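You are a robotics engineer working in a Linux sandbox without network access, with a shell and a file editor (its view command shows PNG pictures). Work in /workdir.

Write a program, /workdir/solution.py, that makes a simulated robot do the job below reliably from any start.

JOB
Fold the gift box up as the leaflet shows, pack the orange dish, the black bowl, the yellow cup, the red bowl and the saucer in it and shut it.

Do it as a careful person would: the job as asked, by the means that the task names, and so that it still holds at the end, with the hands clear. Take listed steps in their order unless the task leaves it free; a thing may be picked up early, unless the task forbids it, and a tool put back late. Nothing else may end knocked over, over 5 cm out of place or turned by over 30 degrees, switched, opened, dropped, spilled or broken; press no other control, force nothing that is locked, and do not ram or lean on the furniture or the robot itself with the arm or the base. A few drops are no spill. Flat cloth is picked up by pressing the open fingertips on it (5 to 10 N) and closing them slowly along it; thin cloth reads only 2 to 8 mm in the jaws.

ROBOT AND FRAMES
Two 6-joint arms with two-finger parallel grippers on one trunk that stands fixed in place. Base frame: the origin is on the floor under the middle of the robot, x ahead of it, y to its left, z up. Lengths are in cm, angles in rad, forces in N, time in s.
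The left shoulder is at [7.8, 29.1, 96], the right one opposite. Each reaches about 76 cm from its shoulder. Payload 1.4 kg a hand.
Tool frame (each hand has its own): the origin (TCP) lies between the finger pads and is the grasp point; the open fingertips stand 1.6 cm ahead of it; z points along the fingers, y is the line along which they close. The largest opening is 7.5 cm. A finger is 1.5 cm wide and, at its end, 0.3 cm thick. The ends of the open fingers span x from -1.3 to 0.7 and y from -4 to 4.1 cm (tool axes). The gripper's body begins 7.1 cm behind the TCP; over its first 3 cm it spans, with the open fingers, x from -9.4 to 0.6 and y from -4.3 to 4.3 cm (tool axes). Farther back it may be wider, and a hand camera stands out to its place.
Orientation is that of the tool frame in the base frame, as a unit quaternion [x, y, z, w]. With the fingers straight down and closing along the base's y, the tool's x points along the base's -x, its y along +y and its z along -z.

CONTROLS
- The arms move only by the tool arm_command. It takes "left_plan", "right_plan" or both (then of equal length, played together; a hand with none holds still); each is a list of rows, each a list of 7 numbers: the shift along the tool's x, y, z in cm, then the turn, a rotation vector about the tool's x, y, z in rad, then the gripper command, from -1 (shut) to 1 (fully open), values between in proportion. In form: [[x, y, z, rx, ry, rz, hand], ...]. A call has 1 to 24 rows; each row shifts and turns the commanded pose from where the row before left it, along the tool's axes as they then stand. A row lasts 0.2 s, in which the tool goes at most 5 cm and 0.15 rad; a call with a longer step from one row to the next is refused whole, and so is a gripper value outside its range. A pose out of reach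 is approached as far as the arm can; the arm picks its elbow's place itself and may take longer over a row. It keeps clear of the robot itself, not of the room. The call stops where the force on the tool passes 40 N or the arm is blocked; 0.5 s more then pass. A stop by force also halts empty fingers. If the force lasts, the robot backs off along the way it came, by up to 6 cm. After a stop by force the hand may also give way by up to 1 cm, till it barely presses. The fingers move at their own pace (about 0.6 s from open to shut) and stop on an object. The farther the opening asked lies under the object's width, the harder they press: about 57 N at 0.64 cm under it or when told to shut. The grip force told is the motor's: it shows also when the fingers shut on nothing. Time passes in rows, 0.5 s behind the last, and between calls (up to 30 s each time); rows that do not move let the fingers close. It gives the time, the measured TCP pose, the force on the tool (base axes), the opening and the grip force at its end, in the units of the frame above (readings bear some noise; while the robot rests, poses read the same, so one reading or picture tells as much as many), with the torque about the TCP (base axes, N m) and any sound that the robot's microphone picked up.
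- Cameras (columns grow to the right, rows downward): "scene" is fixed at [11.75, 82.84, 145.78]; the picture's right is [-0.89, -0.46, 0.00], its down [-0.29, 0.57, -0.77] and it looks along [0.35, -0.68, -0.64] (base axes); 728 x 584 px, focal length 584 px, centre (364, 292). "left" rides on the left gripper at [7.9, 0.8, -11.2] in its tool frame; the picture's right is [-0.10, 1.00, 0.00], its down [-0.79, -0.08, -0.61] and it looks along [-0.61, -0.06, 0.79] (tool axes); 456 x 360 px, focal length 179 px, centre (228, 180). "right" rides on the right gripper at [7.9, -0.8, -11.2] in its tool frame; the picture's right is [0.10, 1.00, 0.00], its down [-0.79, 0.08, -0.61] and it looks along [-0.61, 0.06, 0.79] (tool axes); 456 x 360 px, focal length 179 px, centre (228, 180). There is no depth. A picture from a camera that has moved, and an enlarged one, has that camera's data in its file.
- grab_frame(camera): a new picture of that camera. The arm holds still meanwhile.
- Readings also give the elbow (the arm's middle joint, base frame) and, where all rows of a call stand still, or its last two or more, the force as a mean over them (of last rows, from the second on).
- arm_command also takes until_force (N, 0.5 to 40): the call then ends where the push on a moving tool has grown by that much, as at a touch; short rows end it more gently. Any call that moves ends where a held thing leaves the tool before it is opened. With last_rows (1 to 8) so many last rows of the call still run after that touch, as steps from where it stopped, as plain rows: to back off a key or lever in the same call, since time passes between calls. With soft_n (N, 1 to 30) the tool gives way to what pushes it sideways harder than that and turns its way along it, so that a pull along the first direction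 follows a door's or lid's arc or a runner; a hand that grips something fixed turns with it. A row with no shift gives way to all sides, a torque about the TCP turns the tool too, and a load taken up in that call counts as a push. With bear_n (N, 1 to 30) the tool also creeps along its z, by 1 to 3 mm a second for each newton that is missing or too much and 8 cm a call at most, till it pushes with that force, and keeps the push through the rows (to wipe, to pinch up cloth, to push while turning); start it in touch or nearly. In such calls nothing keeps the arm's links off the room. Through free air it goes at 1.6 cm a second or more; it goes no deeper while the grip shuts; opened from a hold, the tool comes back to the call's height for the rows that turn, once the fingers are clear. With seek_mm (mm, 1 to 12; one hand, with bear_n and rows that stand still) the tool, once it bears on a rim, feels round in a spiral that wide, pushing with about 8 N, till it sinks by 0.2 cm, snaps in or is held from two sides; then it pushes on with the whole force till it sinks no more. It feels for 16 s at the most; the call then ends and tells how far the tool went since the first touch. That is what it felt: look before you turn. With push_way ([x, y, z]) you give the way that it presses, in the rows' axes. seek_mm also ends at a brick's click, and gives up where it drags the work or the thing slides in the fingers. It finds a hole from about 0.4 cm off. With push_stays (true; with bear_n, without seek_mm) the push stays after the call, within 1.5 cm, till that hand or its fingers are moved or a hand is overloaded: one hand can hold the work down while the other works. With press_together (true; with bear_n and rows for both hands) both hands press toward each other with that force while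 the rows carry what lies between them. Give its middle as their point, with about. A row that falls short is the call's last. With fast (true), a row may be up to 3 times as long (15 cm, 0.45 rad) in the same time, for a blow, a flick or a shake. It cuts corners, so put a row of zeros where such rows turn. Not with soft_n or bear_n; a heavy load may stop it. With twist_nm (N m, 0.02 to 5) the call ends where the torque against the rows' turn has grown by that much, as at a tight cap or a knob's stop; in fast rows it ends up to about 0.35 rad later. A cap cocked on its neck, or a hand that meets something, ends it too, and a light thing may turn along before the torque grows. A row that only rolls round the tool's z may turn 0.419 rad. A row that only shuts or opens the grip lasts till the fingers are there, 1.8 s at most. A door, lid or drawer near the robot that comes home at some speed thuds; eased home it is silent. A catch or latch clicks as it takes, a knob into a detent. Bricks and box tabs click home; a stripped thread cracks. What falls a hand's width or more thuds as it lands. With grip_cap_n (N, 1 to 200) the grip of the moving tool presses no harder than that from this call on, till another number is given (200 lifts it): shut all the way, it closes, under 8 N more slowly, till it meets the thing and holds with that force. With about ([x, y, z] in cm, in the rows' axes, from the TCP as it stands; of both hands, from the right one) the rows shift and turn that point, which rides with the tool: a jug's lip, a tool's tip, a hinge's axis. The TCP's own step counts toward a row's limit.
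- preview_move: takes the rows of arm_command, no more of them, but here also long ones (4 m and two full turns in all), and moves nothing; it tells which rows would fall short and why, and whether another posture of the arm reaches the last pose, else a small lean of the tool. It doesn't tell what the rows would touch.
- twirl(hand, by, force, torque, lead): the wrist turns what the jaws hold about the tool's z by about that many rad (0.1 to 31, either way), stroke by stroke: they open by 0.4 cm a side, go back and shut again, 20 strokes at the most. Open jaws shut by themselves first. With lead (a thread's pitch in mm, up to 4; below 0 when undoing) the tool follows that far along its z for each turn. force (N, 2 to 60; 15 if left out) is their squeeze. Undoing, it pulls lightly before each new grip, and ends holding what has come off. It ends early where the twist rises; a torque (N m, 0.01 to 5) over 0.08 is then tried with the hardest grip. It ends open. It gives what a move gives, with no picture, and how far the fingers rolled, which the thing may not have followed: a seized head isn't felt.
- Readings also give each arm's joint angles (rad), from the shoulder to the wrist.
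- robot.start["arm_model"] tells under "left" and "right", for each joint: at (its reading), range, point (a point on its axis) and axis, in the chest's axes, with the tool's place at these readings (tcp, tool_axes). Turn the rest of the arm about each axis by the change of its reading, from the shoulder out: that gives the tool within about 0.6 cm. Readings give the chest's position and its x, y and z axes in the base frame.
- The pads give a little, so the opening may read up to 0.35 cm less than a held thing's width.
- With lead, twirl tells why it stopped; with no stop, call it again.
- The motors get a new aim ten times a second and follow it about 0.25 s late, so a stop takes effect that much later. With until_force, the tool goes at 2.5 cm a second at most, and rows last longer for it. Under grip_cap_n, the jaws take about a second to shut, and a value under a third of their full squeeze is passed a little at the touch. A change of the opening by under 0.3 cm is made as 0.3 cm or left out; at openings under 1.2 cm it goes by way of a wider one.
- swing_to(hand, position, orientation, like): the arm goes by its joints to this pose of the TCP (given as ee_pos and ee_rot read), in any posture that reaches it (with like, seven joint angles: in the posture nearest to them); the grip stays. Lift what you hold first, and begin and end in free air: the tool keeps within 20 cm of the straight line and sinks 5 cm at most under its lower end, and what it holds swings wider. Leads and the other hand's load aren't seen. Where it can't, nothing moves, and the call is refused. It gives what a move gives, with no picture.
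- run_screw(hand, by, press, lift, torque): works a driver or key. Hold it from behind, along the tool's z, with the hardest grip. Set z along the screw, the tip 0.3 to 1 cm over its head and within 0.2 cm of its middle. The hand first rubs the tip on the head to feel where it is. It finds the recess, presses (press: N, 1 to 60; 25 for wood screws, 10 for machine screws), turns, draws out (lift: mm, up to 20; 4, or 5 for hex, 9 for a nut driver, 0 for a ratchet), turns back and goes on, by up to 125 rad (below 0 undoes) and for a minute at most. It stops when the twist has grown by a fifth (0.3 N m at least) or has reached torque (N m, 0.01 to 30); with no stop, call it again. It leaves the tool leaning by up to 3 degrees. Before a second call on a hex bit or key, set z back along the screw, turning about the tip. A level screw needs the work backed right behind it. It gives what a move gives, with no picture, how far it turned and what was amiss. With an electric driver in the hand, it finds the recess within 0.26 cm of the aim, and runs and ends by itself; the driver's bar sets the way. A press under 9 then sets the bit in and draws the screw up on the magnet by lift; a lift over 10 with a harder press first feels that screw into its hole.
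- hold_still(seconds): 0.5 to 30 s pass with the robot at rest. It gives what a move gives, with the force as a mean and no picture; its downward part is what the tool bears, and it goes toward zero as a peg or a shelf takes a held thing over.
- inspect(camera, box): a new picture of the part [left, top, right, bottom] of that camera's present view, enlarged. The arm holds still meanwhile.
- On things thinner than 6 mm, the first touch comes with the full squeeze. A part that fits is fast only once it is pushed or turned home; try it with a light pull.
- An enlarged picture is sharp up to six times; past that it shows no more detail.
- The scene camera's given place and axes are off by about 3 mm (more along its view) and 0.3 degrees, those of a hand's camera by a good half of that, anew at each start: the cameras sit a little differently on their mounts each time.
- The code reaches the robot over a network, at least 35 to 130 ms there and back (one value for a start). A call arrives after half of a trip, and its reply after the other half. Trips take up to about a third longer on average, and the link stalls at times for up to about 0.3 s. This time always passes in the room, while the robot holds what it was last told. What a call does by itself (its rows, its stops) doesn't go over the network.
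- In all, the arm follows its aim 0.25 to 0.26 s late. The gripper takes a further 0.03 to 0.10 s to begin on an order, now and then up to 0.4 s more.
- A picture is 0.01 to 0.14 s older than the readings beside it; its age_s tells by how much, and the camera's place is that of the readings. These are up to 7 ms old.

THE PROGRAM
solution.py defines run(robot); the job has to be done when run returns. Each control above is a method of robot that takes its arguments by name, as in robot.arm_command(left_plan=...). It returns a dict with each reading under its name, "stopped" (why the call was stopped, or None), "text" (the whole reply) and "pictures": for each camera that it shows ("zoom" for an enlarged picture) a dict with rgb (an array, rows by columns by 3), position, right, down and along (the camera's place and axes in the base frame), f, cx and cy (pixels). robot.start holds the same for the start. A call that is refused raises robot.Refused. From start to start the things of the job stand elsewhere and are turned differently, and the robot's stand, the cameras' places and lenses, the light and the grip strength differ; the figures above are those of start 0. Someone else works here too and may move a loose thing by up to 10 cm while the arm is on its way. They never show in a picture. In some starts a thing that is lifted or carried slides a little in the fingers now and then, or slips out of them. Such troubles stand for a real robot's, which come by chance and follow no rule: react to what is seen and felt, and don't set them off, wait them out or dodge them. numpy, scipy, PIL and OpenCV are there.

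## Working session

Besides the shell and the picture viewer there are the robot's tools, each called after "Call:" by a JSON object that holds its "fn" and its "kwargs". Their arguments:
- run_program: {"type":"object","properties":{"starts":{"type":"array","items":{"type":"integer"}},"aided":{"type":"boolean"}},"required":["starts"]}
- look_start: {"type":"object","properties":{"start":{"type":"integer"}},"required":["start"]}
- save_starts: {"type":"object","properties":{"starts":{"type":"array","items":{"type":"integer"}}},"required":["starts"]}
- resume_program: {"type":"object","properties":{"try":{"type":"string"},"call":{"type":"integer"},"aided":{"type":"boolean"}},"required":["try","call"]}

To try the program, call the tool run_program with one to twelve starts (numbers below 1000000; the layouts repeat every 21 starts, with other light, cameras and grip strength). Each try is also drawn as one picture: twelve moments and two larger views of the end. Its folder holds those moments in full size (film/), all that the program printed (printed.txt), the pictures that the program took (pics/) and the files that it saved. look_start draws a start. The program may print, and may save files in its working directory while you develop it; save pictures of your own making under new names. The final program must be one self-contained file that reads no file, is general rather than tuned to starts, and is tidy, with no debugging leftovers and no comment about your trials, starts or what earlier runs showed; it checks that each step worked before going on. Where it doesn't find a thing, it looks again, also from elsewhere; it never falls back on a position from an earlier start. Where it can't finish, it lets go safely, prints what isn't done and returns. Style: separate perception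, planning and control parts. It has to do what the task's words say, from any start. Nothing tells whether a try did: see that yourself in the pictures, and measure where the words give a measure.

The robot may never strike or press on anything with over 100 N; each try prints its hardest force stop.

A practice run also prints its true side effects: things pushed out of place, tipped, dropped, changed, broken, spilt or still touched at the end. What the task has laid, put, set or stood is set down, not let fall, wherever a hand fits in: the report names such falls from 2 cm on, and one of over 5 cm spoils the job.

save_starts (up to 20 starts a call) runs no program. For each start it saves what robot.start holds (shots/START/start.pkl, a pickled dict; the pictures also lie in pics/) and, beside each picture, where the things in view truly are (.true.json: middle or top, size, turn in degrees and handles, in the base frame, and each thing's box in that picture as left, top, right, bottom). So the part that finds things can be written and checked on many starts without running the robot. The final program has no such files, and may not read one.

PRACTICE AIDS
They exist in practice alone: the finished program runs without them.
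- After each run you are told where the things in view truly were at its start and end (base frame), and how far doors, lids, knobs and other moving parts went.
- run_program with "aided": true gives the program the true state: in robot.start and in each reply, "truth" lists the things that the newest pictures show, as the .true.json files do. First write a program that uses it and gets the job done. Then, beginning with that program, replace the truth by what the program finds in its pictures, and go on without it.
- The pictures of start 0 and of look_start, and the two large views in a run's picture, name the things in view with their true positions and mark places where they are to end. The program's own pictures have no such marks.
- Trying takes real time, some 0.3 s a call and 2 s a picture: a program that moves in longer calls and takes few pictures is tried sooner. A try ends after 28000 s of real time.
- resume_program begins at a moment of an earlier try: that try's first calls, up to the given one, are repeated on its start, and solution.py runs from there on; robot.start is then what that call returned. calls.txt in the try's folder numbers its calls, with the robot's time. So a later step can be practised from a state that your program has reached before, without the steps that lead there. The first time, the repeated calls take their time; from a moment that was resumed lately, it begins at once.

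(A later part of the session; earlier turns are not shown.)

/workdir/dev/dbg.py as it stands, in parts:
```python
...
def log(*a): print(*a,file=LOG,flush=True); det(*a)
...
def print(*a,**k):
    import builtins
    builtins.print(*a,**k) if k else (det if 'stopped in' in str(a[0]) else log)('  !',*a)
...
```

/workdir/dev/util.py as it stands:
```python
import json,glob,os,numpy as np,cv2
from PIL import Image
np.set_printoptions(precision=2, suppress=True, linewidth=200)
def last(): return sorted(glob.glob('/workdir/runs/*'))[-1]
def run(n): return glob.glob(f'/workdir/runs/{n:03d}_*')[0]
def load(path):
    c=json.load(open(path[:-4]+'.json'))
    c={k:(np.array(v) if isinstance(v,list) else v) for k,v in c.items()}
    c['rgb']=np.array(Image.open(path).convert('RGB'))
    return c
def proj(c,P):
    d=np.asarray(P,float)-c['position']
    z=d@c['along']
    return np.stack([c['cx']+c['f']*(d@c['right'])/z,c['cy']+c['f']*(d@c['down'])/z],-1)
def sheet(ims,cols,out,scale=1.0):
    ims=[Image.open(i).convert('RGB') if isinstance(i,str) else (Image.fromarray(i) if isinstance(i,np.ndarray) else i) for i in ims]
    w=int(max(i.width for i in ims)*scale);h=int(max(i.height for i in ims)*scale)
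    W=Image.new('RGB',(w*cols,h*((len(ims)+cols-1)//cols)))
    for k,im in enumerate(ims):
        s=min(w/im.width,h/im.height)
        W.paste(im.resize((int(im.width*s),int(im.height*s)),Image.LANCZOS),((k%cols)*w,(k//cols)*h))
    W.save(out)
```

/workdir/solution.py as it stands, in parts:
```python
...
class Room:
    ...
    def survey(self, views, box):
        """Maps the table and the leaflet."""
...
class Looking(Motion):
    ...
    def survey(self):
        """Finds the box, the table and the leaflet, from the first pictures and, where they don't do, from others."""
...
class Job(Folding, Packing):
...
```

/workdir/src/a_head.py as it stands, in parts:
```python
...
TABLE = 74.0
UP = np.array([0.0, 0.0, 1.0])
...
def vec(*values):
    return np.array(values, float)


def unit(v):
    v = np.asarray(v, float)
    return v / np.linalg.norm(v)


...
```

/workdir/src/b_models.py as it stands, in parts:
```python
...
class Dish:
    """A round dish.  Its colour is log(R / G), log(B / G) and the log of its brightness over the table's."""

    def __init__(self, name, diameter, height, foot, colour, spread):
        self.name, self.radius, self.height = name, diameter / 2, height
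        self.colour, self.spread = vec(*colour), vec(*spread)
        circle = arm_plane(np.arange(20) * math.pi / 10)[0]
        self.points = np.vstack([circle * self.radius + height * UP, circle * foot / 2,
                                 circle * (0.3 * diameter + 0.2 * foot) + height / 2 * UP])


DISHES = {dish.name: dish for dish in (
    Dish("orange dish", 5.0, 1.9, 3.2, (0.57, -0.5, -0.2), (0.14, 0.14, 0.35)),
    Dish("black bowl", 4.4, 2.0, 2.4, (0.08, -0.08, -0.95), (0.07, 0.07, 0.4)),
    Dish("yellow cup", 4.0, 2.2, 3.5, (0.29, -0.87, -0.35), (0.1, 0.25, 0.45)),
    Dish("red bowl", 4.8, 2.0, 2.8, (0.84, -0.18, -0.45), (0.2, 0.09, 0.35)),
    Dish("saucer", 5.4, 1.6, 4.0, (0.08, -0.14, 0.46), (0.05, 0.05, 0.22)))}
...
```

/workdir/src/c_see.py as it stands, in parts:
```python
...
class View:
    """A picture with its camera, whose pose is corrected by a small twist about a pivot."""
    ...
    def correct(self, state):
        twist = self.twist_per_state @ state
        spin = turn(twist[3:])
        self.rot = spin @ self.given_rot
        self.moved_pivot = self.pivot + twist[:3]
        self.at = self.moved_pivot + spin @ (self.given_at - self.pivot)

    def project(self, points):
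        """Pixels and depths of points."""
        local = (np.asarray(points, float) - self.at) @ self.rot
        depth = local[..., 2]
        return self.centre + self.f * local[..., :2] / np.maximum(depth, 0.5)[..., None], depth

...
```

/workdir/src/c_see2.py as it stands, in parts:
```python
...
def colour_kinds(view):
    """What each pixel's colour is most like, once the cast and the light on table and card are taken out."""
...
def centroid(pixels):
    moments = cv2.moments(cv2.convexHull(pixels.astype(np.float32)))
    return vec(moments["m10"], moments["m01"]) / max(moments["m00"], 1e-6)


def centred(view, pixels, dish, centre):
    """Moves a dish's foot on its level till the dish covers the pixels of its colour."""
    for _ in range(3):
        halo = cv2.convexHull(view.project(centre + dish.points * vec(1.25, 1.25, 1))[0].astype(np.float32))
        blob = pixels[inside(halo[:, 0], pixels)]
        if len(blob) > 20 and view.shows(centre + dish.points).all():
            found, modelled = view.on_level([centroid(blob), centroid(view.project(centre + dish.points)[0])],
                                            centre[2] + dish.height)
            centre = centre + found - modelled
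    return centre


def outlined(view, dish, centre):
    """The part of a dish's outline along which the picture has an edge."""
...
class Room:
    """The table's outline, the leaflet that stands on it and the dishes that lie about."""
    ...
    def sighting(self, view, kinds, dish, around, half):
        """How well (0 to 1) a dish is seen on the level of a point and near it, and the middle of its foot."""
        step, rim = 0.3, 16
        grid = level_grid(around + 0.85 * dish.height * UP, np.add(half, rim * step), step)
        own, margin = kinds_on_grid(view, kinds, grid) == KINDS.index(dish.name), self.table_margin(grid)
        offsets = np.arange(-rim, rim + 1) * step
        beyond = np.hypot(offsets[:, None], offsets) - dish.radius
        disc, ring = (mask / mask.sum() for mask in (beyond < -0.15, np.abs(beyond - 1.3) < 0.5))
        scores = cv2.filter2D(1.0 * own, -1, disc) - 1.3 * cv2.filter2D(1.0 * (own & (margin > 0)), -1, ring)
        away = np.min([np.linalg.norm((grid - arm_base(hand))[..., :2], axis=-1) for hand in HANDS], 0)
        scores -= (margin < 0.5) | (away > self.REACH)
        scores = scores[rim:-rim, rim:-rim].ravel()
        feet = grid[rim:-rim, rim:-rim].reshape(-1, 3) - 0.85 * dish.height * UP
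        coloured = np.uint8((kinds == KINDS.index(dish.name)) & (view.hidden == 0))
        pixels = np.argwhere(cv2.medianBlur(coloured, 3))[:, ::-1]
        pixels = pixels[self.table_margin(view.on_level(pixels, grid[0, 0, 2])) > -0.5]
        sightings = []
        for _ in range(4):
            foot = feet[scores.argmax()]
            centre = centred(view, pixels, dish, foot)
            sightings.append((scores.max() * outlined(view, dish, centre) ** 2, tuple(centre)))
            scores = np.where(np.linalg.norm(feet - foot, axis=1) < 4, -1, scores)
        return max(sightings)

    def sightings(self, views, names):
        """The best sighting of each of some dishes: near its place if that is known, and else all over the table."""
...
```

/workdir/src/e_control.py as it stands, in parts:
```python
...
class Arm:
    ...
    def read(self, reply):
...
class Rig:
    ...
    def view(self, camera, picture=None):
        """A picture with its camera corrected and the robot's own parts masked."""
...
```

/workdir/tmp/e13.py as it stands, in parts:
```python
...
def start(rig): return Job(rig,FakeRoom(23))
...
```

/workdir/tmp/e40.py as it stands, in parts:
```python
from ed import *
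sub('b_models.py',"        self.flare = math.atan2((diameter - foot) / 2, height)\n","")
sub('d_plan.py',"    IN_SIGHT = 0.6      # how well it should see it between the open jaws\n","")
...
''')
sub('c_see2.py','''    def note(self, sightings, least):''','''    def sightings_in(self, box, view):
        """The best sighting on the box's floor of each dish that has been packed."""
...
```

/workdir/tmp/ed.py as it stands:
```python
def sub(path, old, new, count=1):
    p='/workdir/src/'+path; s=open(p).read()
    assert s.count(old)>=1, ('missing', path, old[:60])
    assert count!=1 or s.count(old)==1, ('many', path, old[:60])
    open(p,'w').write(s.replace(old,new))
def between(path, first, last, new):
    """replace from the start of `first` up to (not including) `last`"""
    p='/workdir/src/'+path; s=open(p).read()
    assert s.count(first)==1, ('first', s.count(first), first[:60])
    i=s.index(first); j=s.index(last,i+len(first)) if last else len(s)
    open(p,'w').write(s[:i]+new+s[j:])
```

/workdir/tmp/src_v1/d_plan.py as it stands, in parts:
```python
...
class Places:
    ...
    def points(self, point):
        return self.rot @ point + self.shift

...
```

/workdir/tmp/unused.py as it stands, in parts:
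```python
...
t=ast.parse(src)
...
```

View /workdir/tmp/s.png

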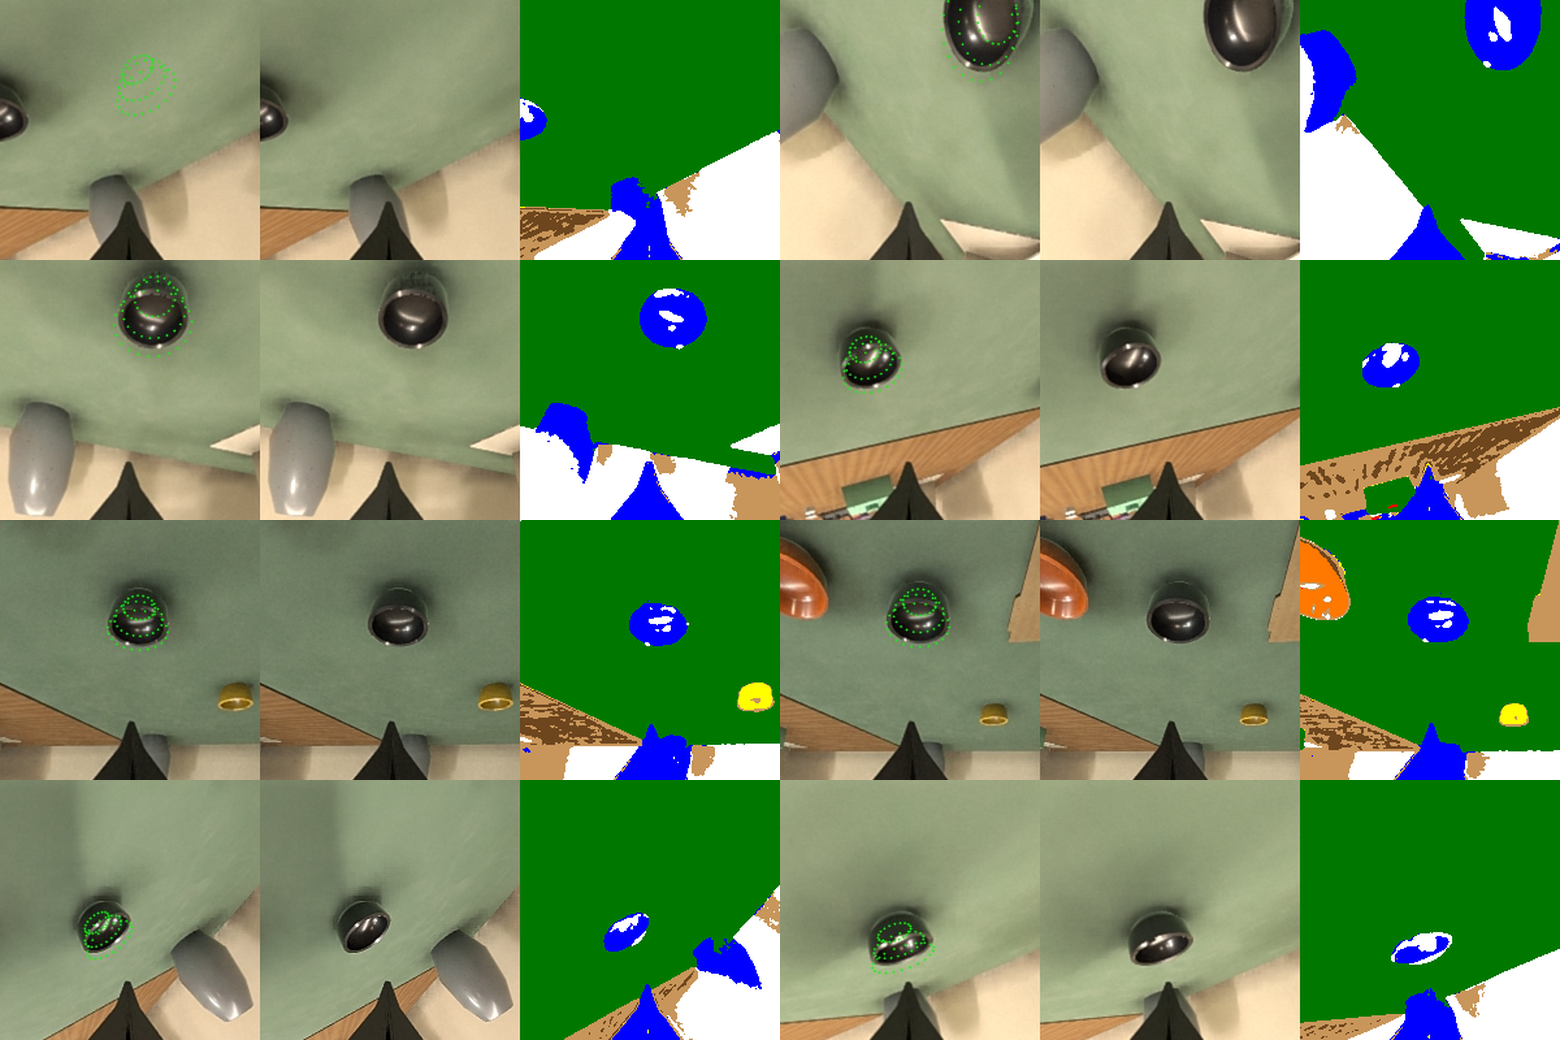

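```bash
cd /workdir/tmp && cat > blk2.py <<'E'
import sys,glob,json,re
exec(''.join(open(p).read() for p in sorted(glob.glob('/workdir/src/[a-y]_*.py'))))
sys.path.insert(0,'/workdir/dev')
from util import load,sheet
import random
room=Room(); room.outline=np.array([[1,0,-95],[-1,0,15],[0,1,-70],[0,-1,-70.]])
rows=[]
for d in sorted(glob.glob('/workdir/runs/09[34]_start*'))+sorted(glob.glob('/workdir/runs/08[89]_start*')):
    ps=sorted(glob.glob(d+'/pics/*.png'),key=lambda p:int(p.split('/')[-1].split('_')[0]))
    g=[int(l.split()[0]) for l in open(d+'/calls.txt') if 'grab_frame' in l or 'inspect' in l]
    m=dict(zip(g,ps[-len(g):]))
    try: L=open(d+'/detail.txt').read().split('\n')
    except OSError: continue
    for l in L:
        x=re.match(r' (\d+) spot black bowl (\S+) \[ *(\S+) +(\S+) +(\S+?) *\]',l)
        if x and int(x[1]) in m: rows.append((d,m[int(x[1])],float(x[2]),vec(*map(float,x.groups()[2:]))))
out=[]
for d,p,s,c in rows[:90]:
    pic=load(p); v=View(pic,pic['position'],np.zeros((6,1))); v.correct(np.zeros(1)); k=colour_kinds(v)
    out.append((s,room.sighting(v,k,DISHES['black bowl'],c,(4,4))[0]))
print(' '.join(f'{b:.2f}' for a,b in out[:40])); print(' '.join(f'{b:.2f}' for a,b in out[40:])); print(np.mean(out,0))
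sc=[]
import pickle
for n in range(0,21):
    st=pickle.load(open(f'/workdir/shots/{n}/start.pkl','rb'))
    pic=st['pictures']['scene']; T=[t for t in json.load(open(glob.glob(f'/workdir/shots/{n}/pics/*scene*.true.json')[0])) if t['name']=='black bowl'] if True else 0
    if not T: continue
    v=View(pic,np.array(pic['position']),np.zeros((6,1))); v.correct(np.zeros(1)); c=vec(*T[0]['centre'][:2],TABLE)
    s,f=room.sighting(v,colour_kinds(v),DISHES['black bowl'],c,(4,4)); away=unit((c-v.at)*vec(1,1,0))
    sc.append((s,(vec(*f)-c)@away))
print(np.round(sc,2).T, np.mean(sc,0))
E
python3 blk2.py
cat > e42.py <<'E'
from ed import *
sub('b_models.py','''    """A round dish.  Its colour is log(R / G), log(B / G) and the log of its brightness over the table's."""

    def __init__(self, name, diameter, height, foot, colour, spread):''','''    """A round dish.  Its colour is log(R / G), log(B / G) and the log of its brightness over the table's.

    One that mirrors the table in its wall shows that colour only within its rim.
    """

    def __init__(self, name, diameter, height, foot, colour, spread, mirrors=False):''')
sub('b_models.py','''height / 2 * UP])
''','''height / 2 * UP])
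        self.coloured = self.points[:len(circle)] if mirrors else self.points
''')
sub('b_models.py',"(0.07, 0.07, 0.4)),","(0.07, 0.07, 0.4), mirrors=True),")
sub('c_see2.py',"centroid(view.project(centre + dish.points)[0])]","centroid(view.project(centre + dish.coloured)[0])]")
E
python3 e42.py; python3 blk2.py
```

```text
0.45 0.41 0.47 0.37 0.58 0.18 0.04 0.29 0.08 0.37 0.77 0.42 0.79 0.40 0.81 0.88 0.88 0.53 0.68 0.63 0.90 0.90 0.88 0.92 0.92 0.91 0.36 0.00 0.36 0.38 0.56 0.04 0.35 0.48 0.58 0.35 0.42 0.32 0.37 0.91
0.94 0.90 0.69 0.69 0.66 0.73 0.65 0.65 0.76 0.88 0.47 0.34 0.81 0.90 0.94 0.79 0.82 0.62 0.68 0.38 0.92 0.92 0.91 0.74 0.90 0.93 0.92 0.62 0.81 0.88 0.86 0.38 0.94 0.66 0.58 0.88 0.87 0.90 0.77 0.84 0.88 0.91 0.80 0.85 0.92 0.95 0.63 0.88 0.93 0.94
[0.65 0.67]
0.79 0.81 0.84 0.79 0.88 0.29 0.12 0.62 0.37 0.74 0.88 0.81 0.43 0.85 0.62 0.53 0.58 0.81 0.50 0.78 0.46 0.47 0.45 0.92 0.92 0.91 0.60 0.00 0.36 0.38 0.69 0.05 0.38 0.44 0.72 0.76 0.76 0.75 0.65 0.91
0.94 0.90 0.69 0.64 0.57 0.55 0.56 0.56 0.50 0.94 0.85 0.62 0.53 0.90 0.94 0.79 0.82 0.53 0.68 0.81 0.92 0.92 0.91 0.74 0.90 0.93 0.92 0.62 0.81 0.62 0.70 0.44 0.67 0.62 0.58 0.88 0.87 0.90 0.77 0.84 0.88 0.91 0.80 0.85 0.92 0.95 0.67 0.88 0.93 0.94
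[0.65 0.7 ]Traceback (most recent call last):
  File "/workdir/tmp/blk2.py", line 26, in <module>
    pic=st['pictures']['scene']; T=[t for t in json.load(open(glob.glob(f'/workdir/shots/{n}/pics/*scene*.true.json')[0])) if t['name']=='black bowl'] if True else 0
                                                                                                                              ~^^^^^^^^
TypeError: string indices must be integers, not 'str'
Traceback (most recent call last):
  File "/workdir/tmp/blk2.py", line 26, in <module>
    pic=st['pictures']['scene']; T=[t for t in json.load(open(glob.glob(f'/workdir/shots/{n}/pics/*scene*.true.json')[0])) if t['name']=='black bowl'] if True else 0
                                                                                                                              ~^^^^^^^^
TypeError: string indices must be integers, not 'str'
```

```bash
cd /workdir/tmp && cat > e43.py <<'E'
from ed import *
sub('b_models.py',"One that mirrors the table in its wall shows that colour only within its rim.","One that mirrors the table in its wall may show that colour only within its rim.")
sub('b_models.py',"        self.coloured = self.points[:len(circle)] if mirrors else self.points\n","        self.coloured_parts = [self.points] + [self.points[:len(circle)]] * mirrors\n")
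sub('c_see2.py','''def centred(view, pixels, dish, centre):
    """Moves a dish's foot on its level till the dish covers the pixels of its colour."""''','''def centred(view, pixels, dish, part, centre):
    """Moves a dish's foot on its level till a part of the dish covers the pixels of its colour."""''')
sub('c_see2.py',"centre + dish.coloured)","centre + part)")
sub('c_see2.py','''            centre = centred(view, pixels, dish, foot)
            sightings.append((scores.max() * outlined(view, dish, centre) ** 2, tuple(centre)))
''','''            for part in dish.coloured_parts:
                centre = centred(view, pixels, dish, part, foot)
                sightings.append((scores.max() * outlined(view, dish, centre) ** 2, tuple(centre)))
''')
E
python3 e43.py; head -c 300 $(ls /workdir/shots/0/pics/*scene*.true.json); sed -i "s/for t in json.load(open(glob.glob(f'\/workdir\/shots\/{n}\/pics\/\*scene\*.true.json')\[0\]))/for t in next(v for v in json.load(open(glob.glob(f'\/workdir\/shots\/{n}\/pics\/*scene*.true.json')[0])).values() if isinstance(v,list))/" blk2.py; python3 blk2.py
```

```text
{"time_s": 0.0, "things": [{"name": "gift box", "centre": [51.2, 4.3, 74.1], "size": [16.3, 17.3, 0.3], "yaw": 8.0, "tilt": 0, "foot_top_z": [74.0, 74.3], "box": [311, 253, 422, 324]}, {"name": "orange dish", "centre": [56.5, -29.2, 74.9], "size": [5.0, 5.0, 1.9], "yaw": -166.0, "tilt": 0, "foot_top0.79 0.81 0.84 0.79 0.88 0.29 0.12 0.62 0.37 0.74 0.88 0.81 0.79 0.85 0.81 0.88 0.88 0.81 0.68 0.78 0.90 0.90 0.88 0.92 0.92 0.91 0.60 0.00 0.36 0.38 0.69 0.05 0.38 0.48 0.72 0.76 0.76 0.75 0.65 0.91
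0.94 0.90 0.69 0.69 0.66 0.73 0.65 0.65 0.76 0.94 0.85 0.62 0.81 0.90 0.94 0.79 0.82 0.62 0.68 0.81 0.92 0.92 0.91 0.74 0.90 0.93 0.92 0.62 0.81 0.88 0.86 0.44 0.94 0.66 0.58 0.88 0.87 0.90 0.77 0.84 0.88 0.91 0.80 0.85 0.92 0.95 0.67 0.88 0.93 0.94
[0.65 0.75]
[[ 0.7   0.89  0.9   0.04  0.9   0.16  0.88  0.06  0.9   0.86  0.89  0.92  0.26  0.02  0.78  0.82  0.9   0.91  0.89  0.32  0.07]
 [-0.31  0.21 -0.   -2.63 -0.01 -2.51 -0.31 -4.81 -0.14 -1.45 -0.48 -0.46  1.96  2.25  0.43  0.91 -0.12 -0.07 -0.08 -1.86  1.18]] [ 0.62 -0.4 ]
```

```bash
cd /workdir && cat src/[a-y]_*.py > solution.py && awk 'length>120' solution.py; python3 tmp/unused.py | grep -v local; cat > tmp/sv.py <<'E'
import pickle,sys,json,glob
exec(open('/workdir/solution.py').read())
class R:
    Refused=KeyError
    def __init__(s,n): s.start=pickle.load(open(f'/workdir/shots/{n}/start.pkl','rb'))
for n in range(int(sys.argv[1]),30,2):
    job=Job(R(n))
    try: job.survey()
    except AttributeError: print(n,'needs moves'); continue
    T={t['name']:t['centre'] for p in glob.glob(f'/workdir/shots/{n}/pics/*.true.json') for t in json.load(open(p))['things']}
    print(n,[round(float(np.linalg.norm(c[:2]-T[k][:2])),1) if k in T else '?' for k,c in job.room.dishes.items()])
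E
export OMP_NUM_THREADS=1; (python3 tmp/sv.py 0 > tmp/sv0.txt 2>&1 &  python3 tmp/sv.py 1 > tmp/sv1.txt 2>&1; wait); cat tmp/sv0.txt tmp/sv1.txt | tr '\n' ';'
```

```text
def run 3641
def __str__ 1328
attrs never loaded set()
120 0
Traceback (most recent call last):;  File "/workdir/tmp/sv.py", line 10, in <module>;    T={t['name']:t['centre'] for p in glob.glob(f'/workdir/shots/{n}/pics/*.true.json') for t in json.load(open(p))['things']};                 ~^^^^^^^^^^;KeyError: 'centre';Traceback (most recent call last):;  File "/workdir/tmp/sv.py", line 10, in <module>;    T={t['name']:t['centre'] for p in glob.glob(f'/workdir/shots/{n}/pics/*.true.json') for t in json.load(open(p))['things']};                 ~^^^^^^^^^^;KeyError: 'centre';
```

```bash
cd /workdir && sed -i "s/t\['name'\]:t\['centre'\]/t['name']:t.get('centre')/" tmp/sv.py; export OMP_NUM_THREADS=1; (python3 tmp/sv.py 0 > tmp/sv0.txt 2>&1 &  python3 tmp/sv.py 1 > tmp/sv1.txt 2>&1; wait); cat tmp/sv0.txt tmp/sv1.txt | tr '\n' ';'
```

```text
0 [0.4, 0.6, 0.1, 0.3];2 [1.4, 0.3, 4.3, 3.3, 5.3];4 [0.1, 0.2, 0.3, 0.4, 0.4];6 [0.2, 0.2, 0.2, 0.3, 0.3];8 [0.1, 0.1, 0.2, 0.3, 0.1];10 [0.5, 0.6, 0.2, 0.4, 0.5];12 [0.1, 0.5, 0.3, 0.1, 0.2];14 [0.2, 0.7, 0.1, 0.8, 0.4];16 [0.4, 0.4, 0.3, 0.7, 0.7];18 [0.1, 0.0, 0.1, 2.1, 2.1];20 [0.7, 0.5, 0.5, 0.2, 0.5];22 [0.2, 0.2, 0.1, 0.3, 0.3];24 [0.0, 0.8, 0.0, 0.1];26 [0.3, 1.2, 1.7, 0.5, 1.0];28 [0.7, 1.0, 0.5, 0.6];1 [0.2, 0.4, 0.4, 0.6, 0.3];3 [0.3, 0.2, 0.3, 0.9];5 [0.3, 0.1, 0.1, 0.5, 0.9];7 [0.4, 0.2, 0.5, 0.4, 0.4];9 [0.4, 0.4, 1.0, 0.4, 0.4];11 [0.6, 0.3, 0.7, 0.5];13 [0.2, 0.1, 0.1, 0.2];15 [0.5, 0.6, 0.4, 0.9, 0.5];17 [0.5, 0.5, 0.4, 1.0, 0.8];19 [0.6, 0.5, 0.5, 0.2, 1.0];21 [0.4, 0.4, 0.3, 0.4, 0.1];23 [0.4, 0.2, 0.2, 3.3, 5.1];25 [0.3, 0.4, 0.3, 0.5, 0.4];27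 [0.2, 0.2, 0.2, 0.5, 0.2];29 [0.5, 0.9, 0.7, 0.4, 0.8];
```

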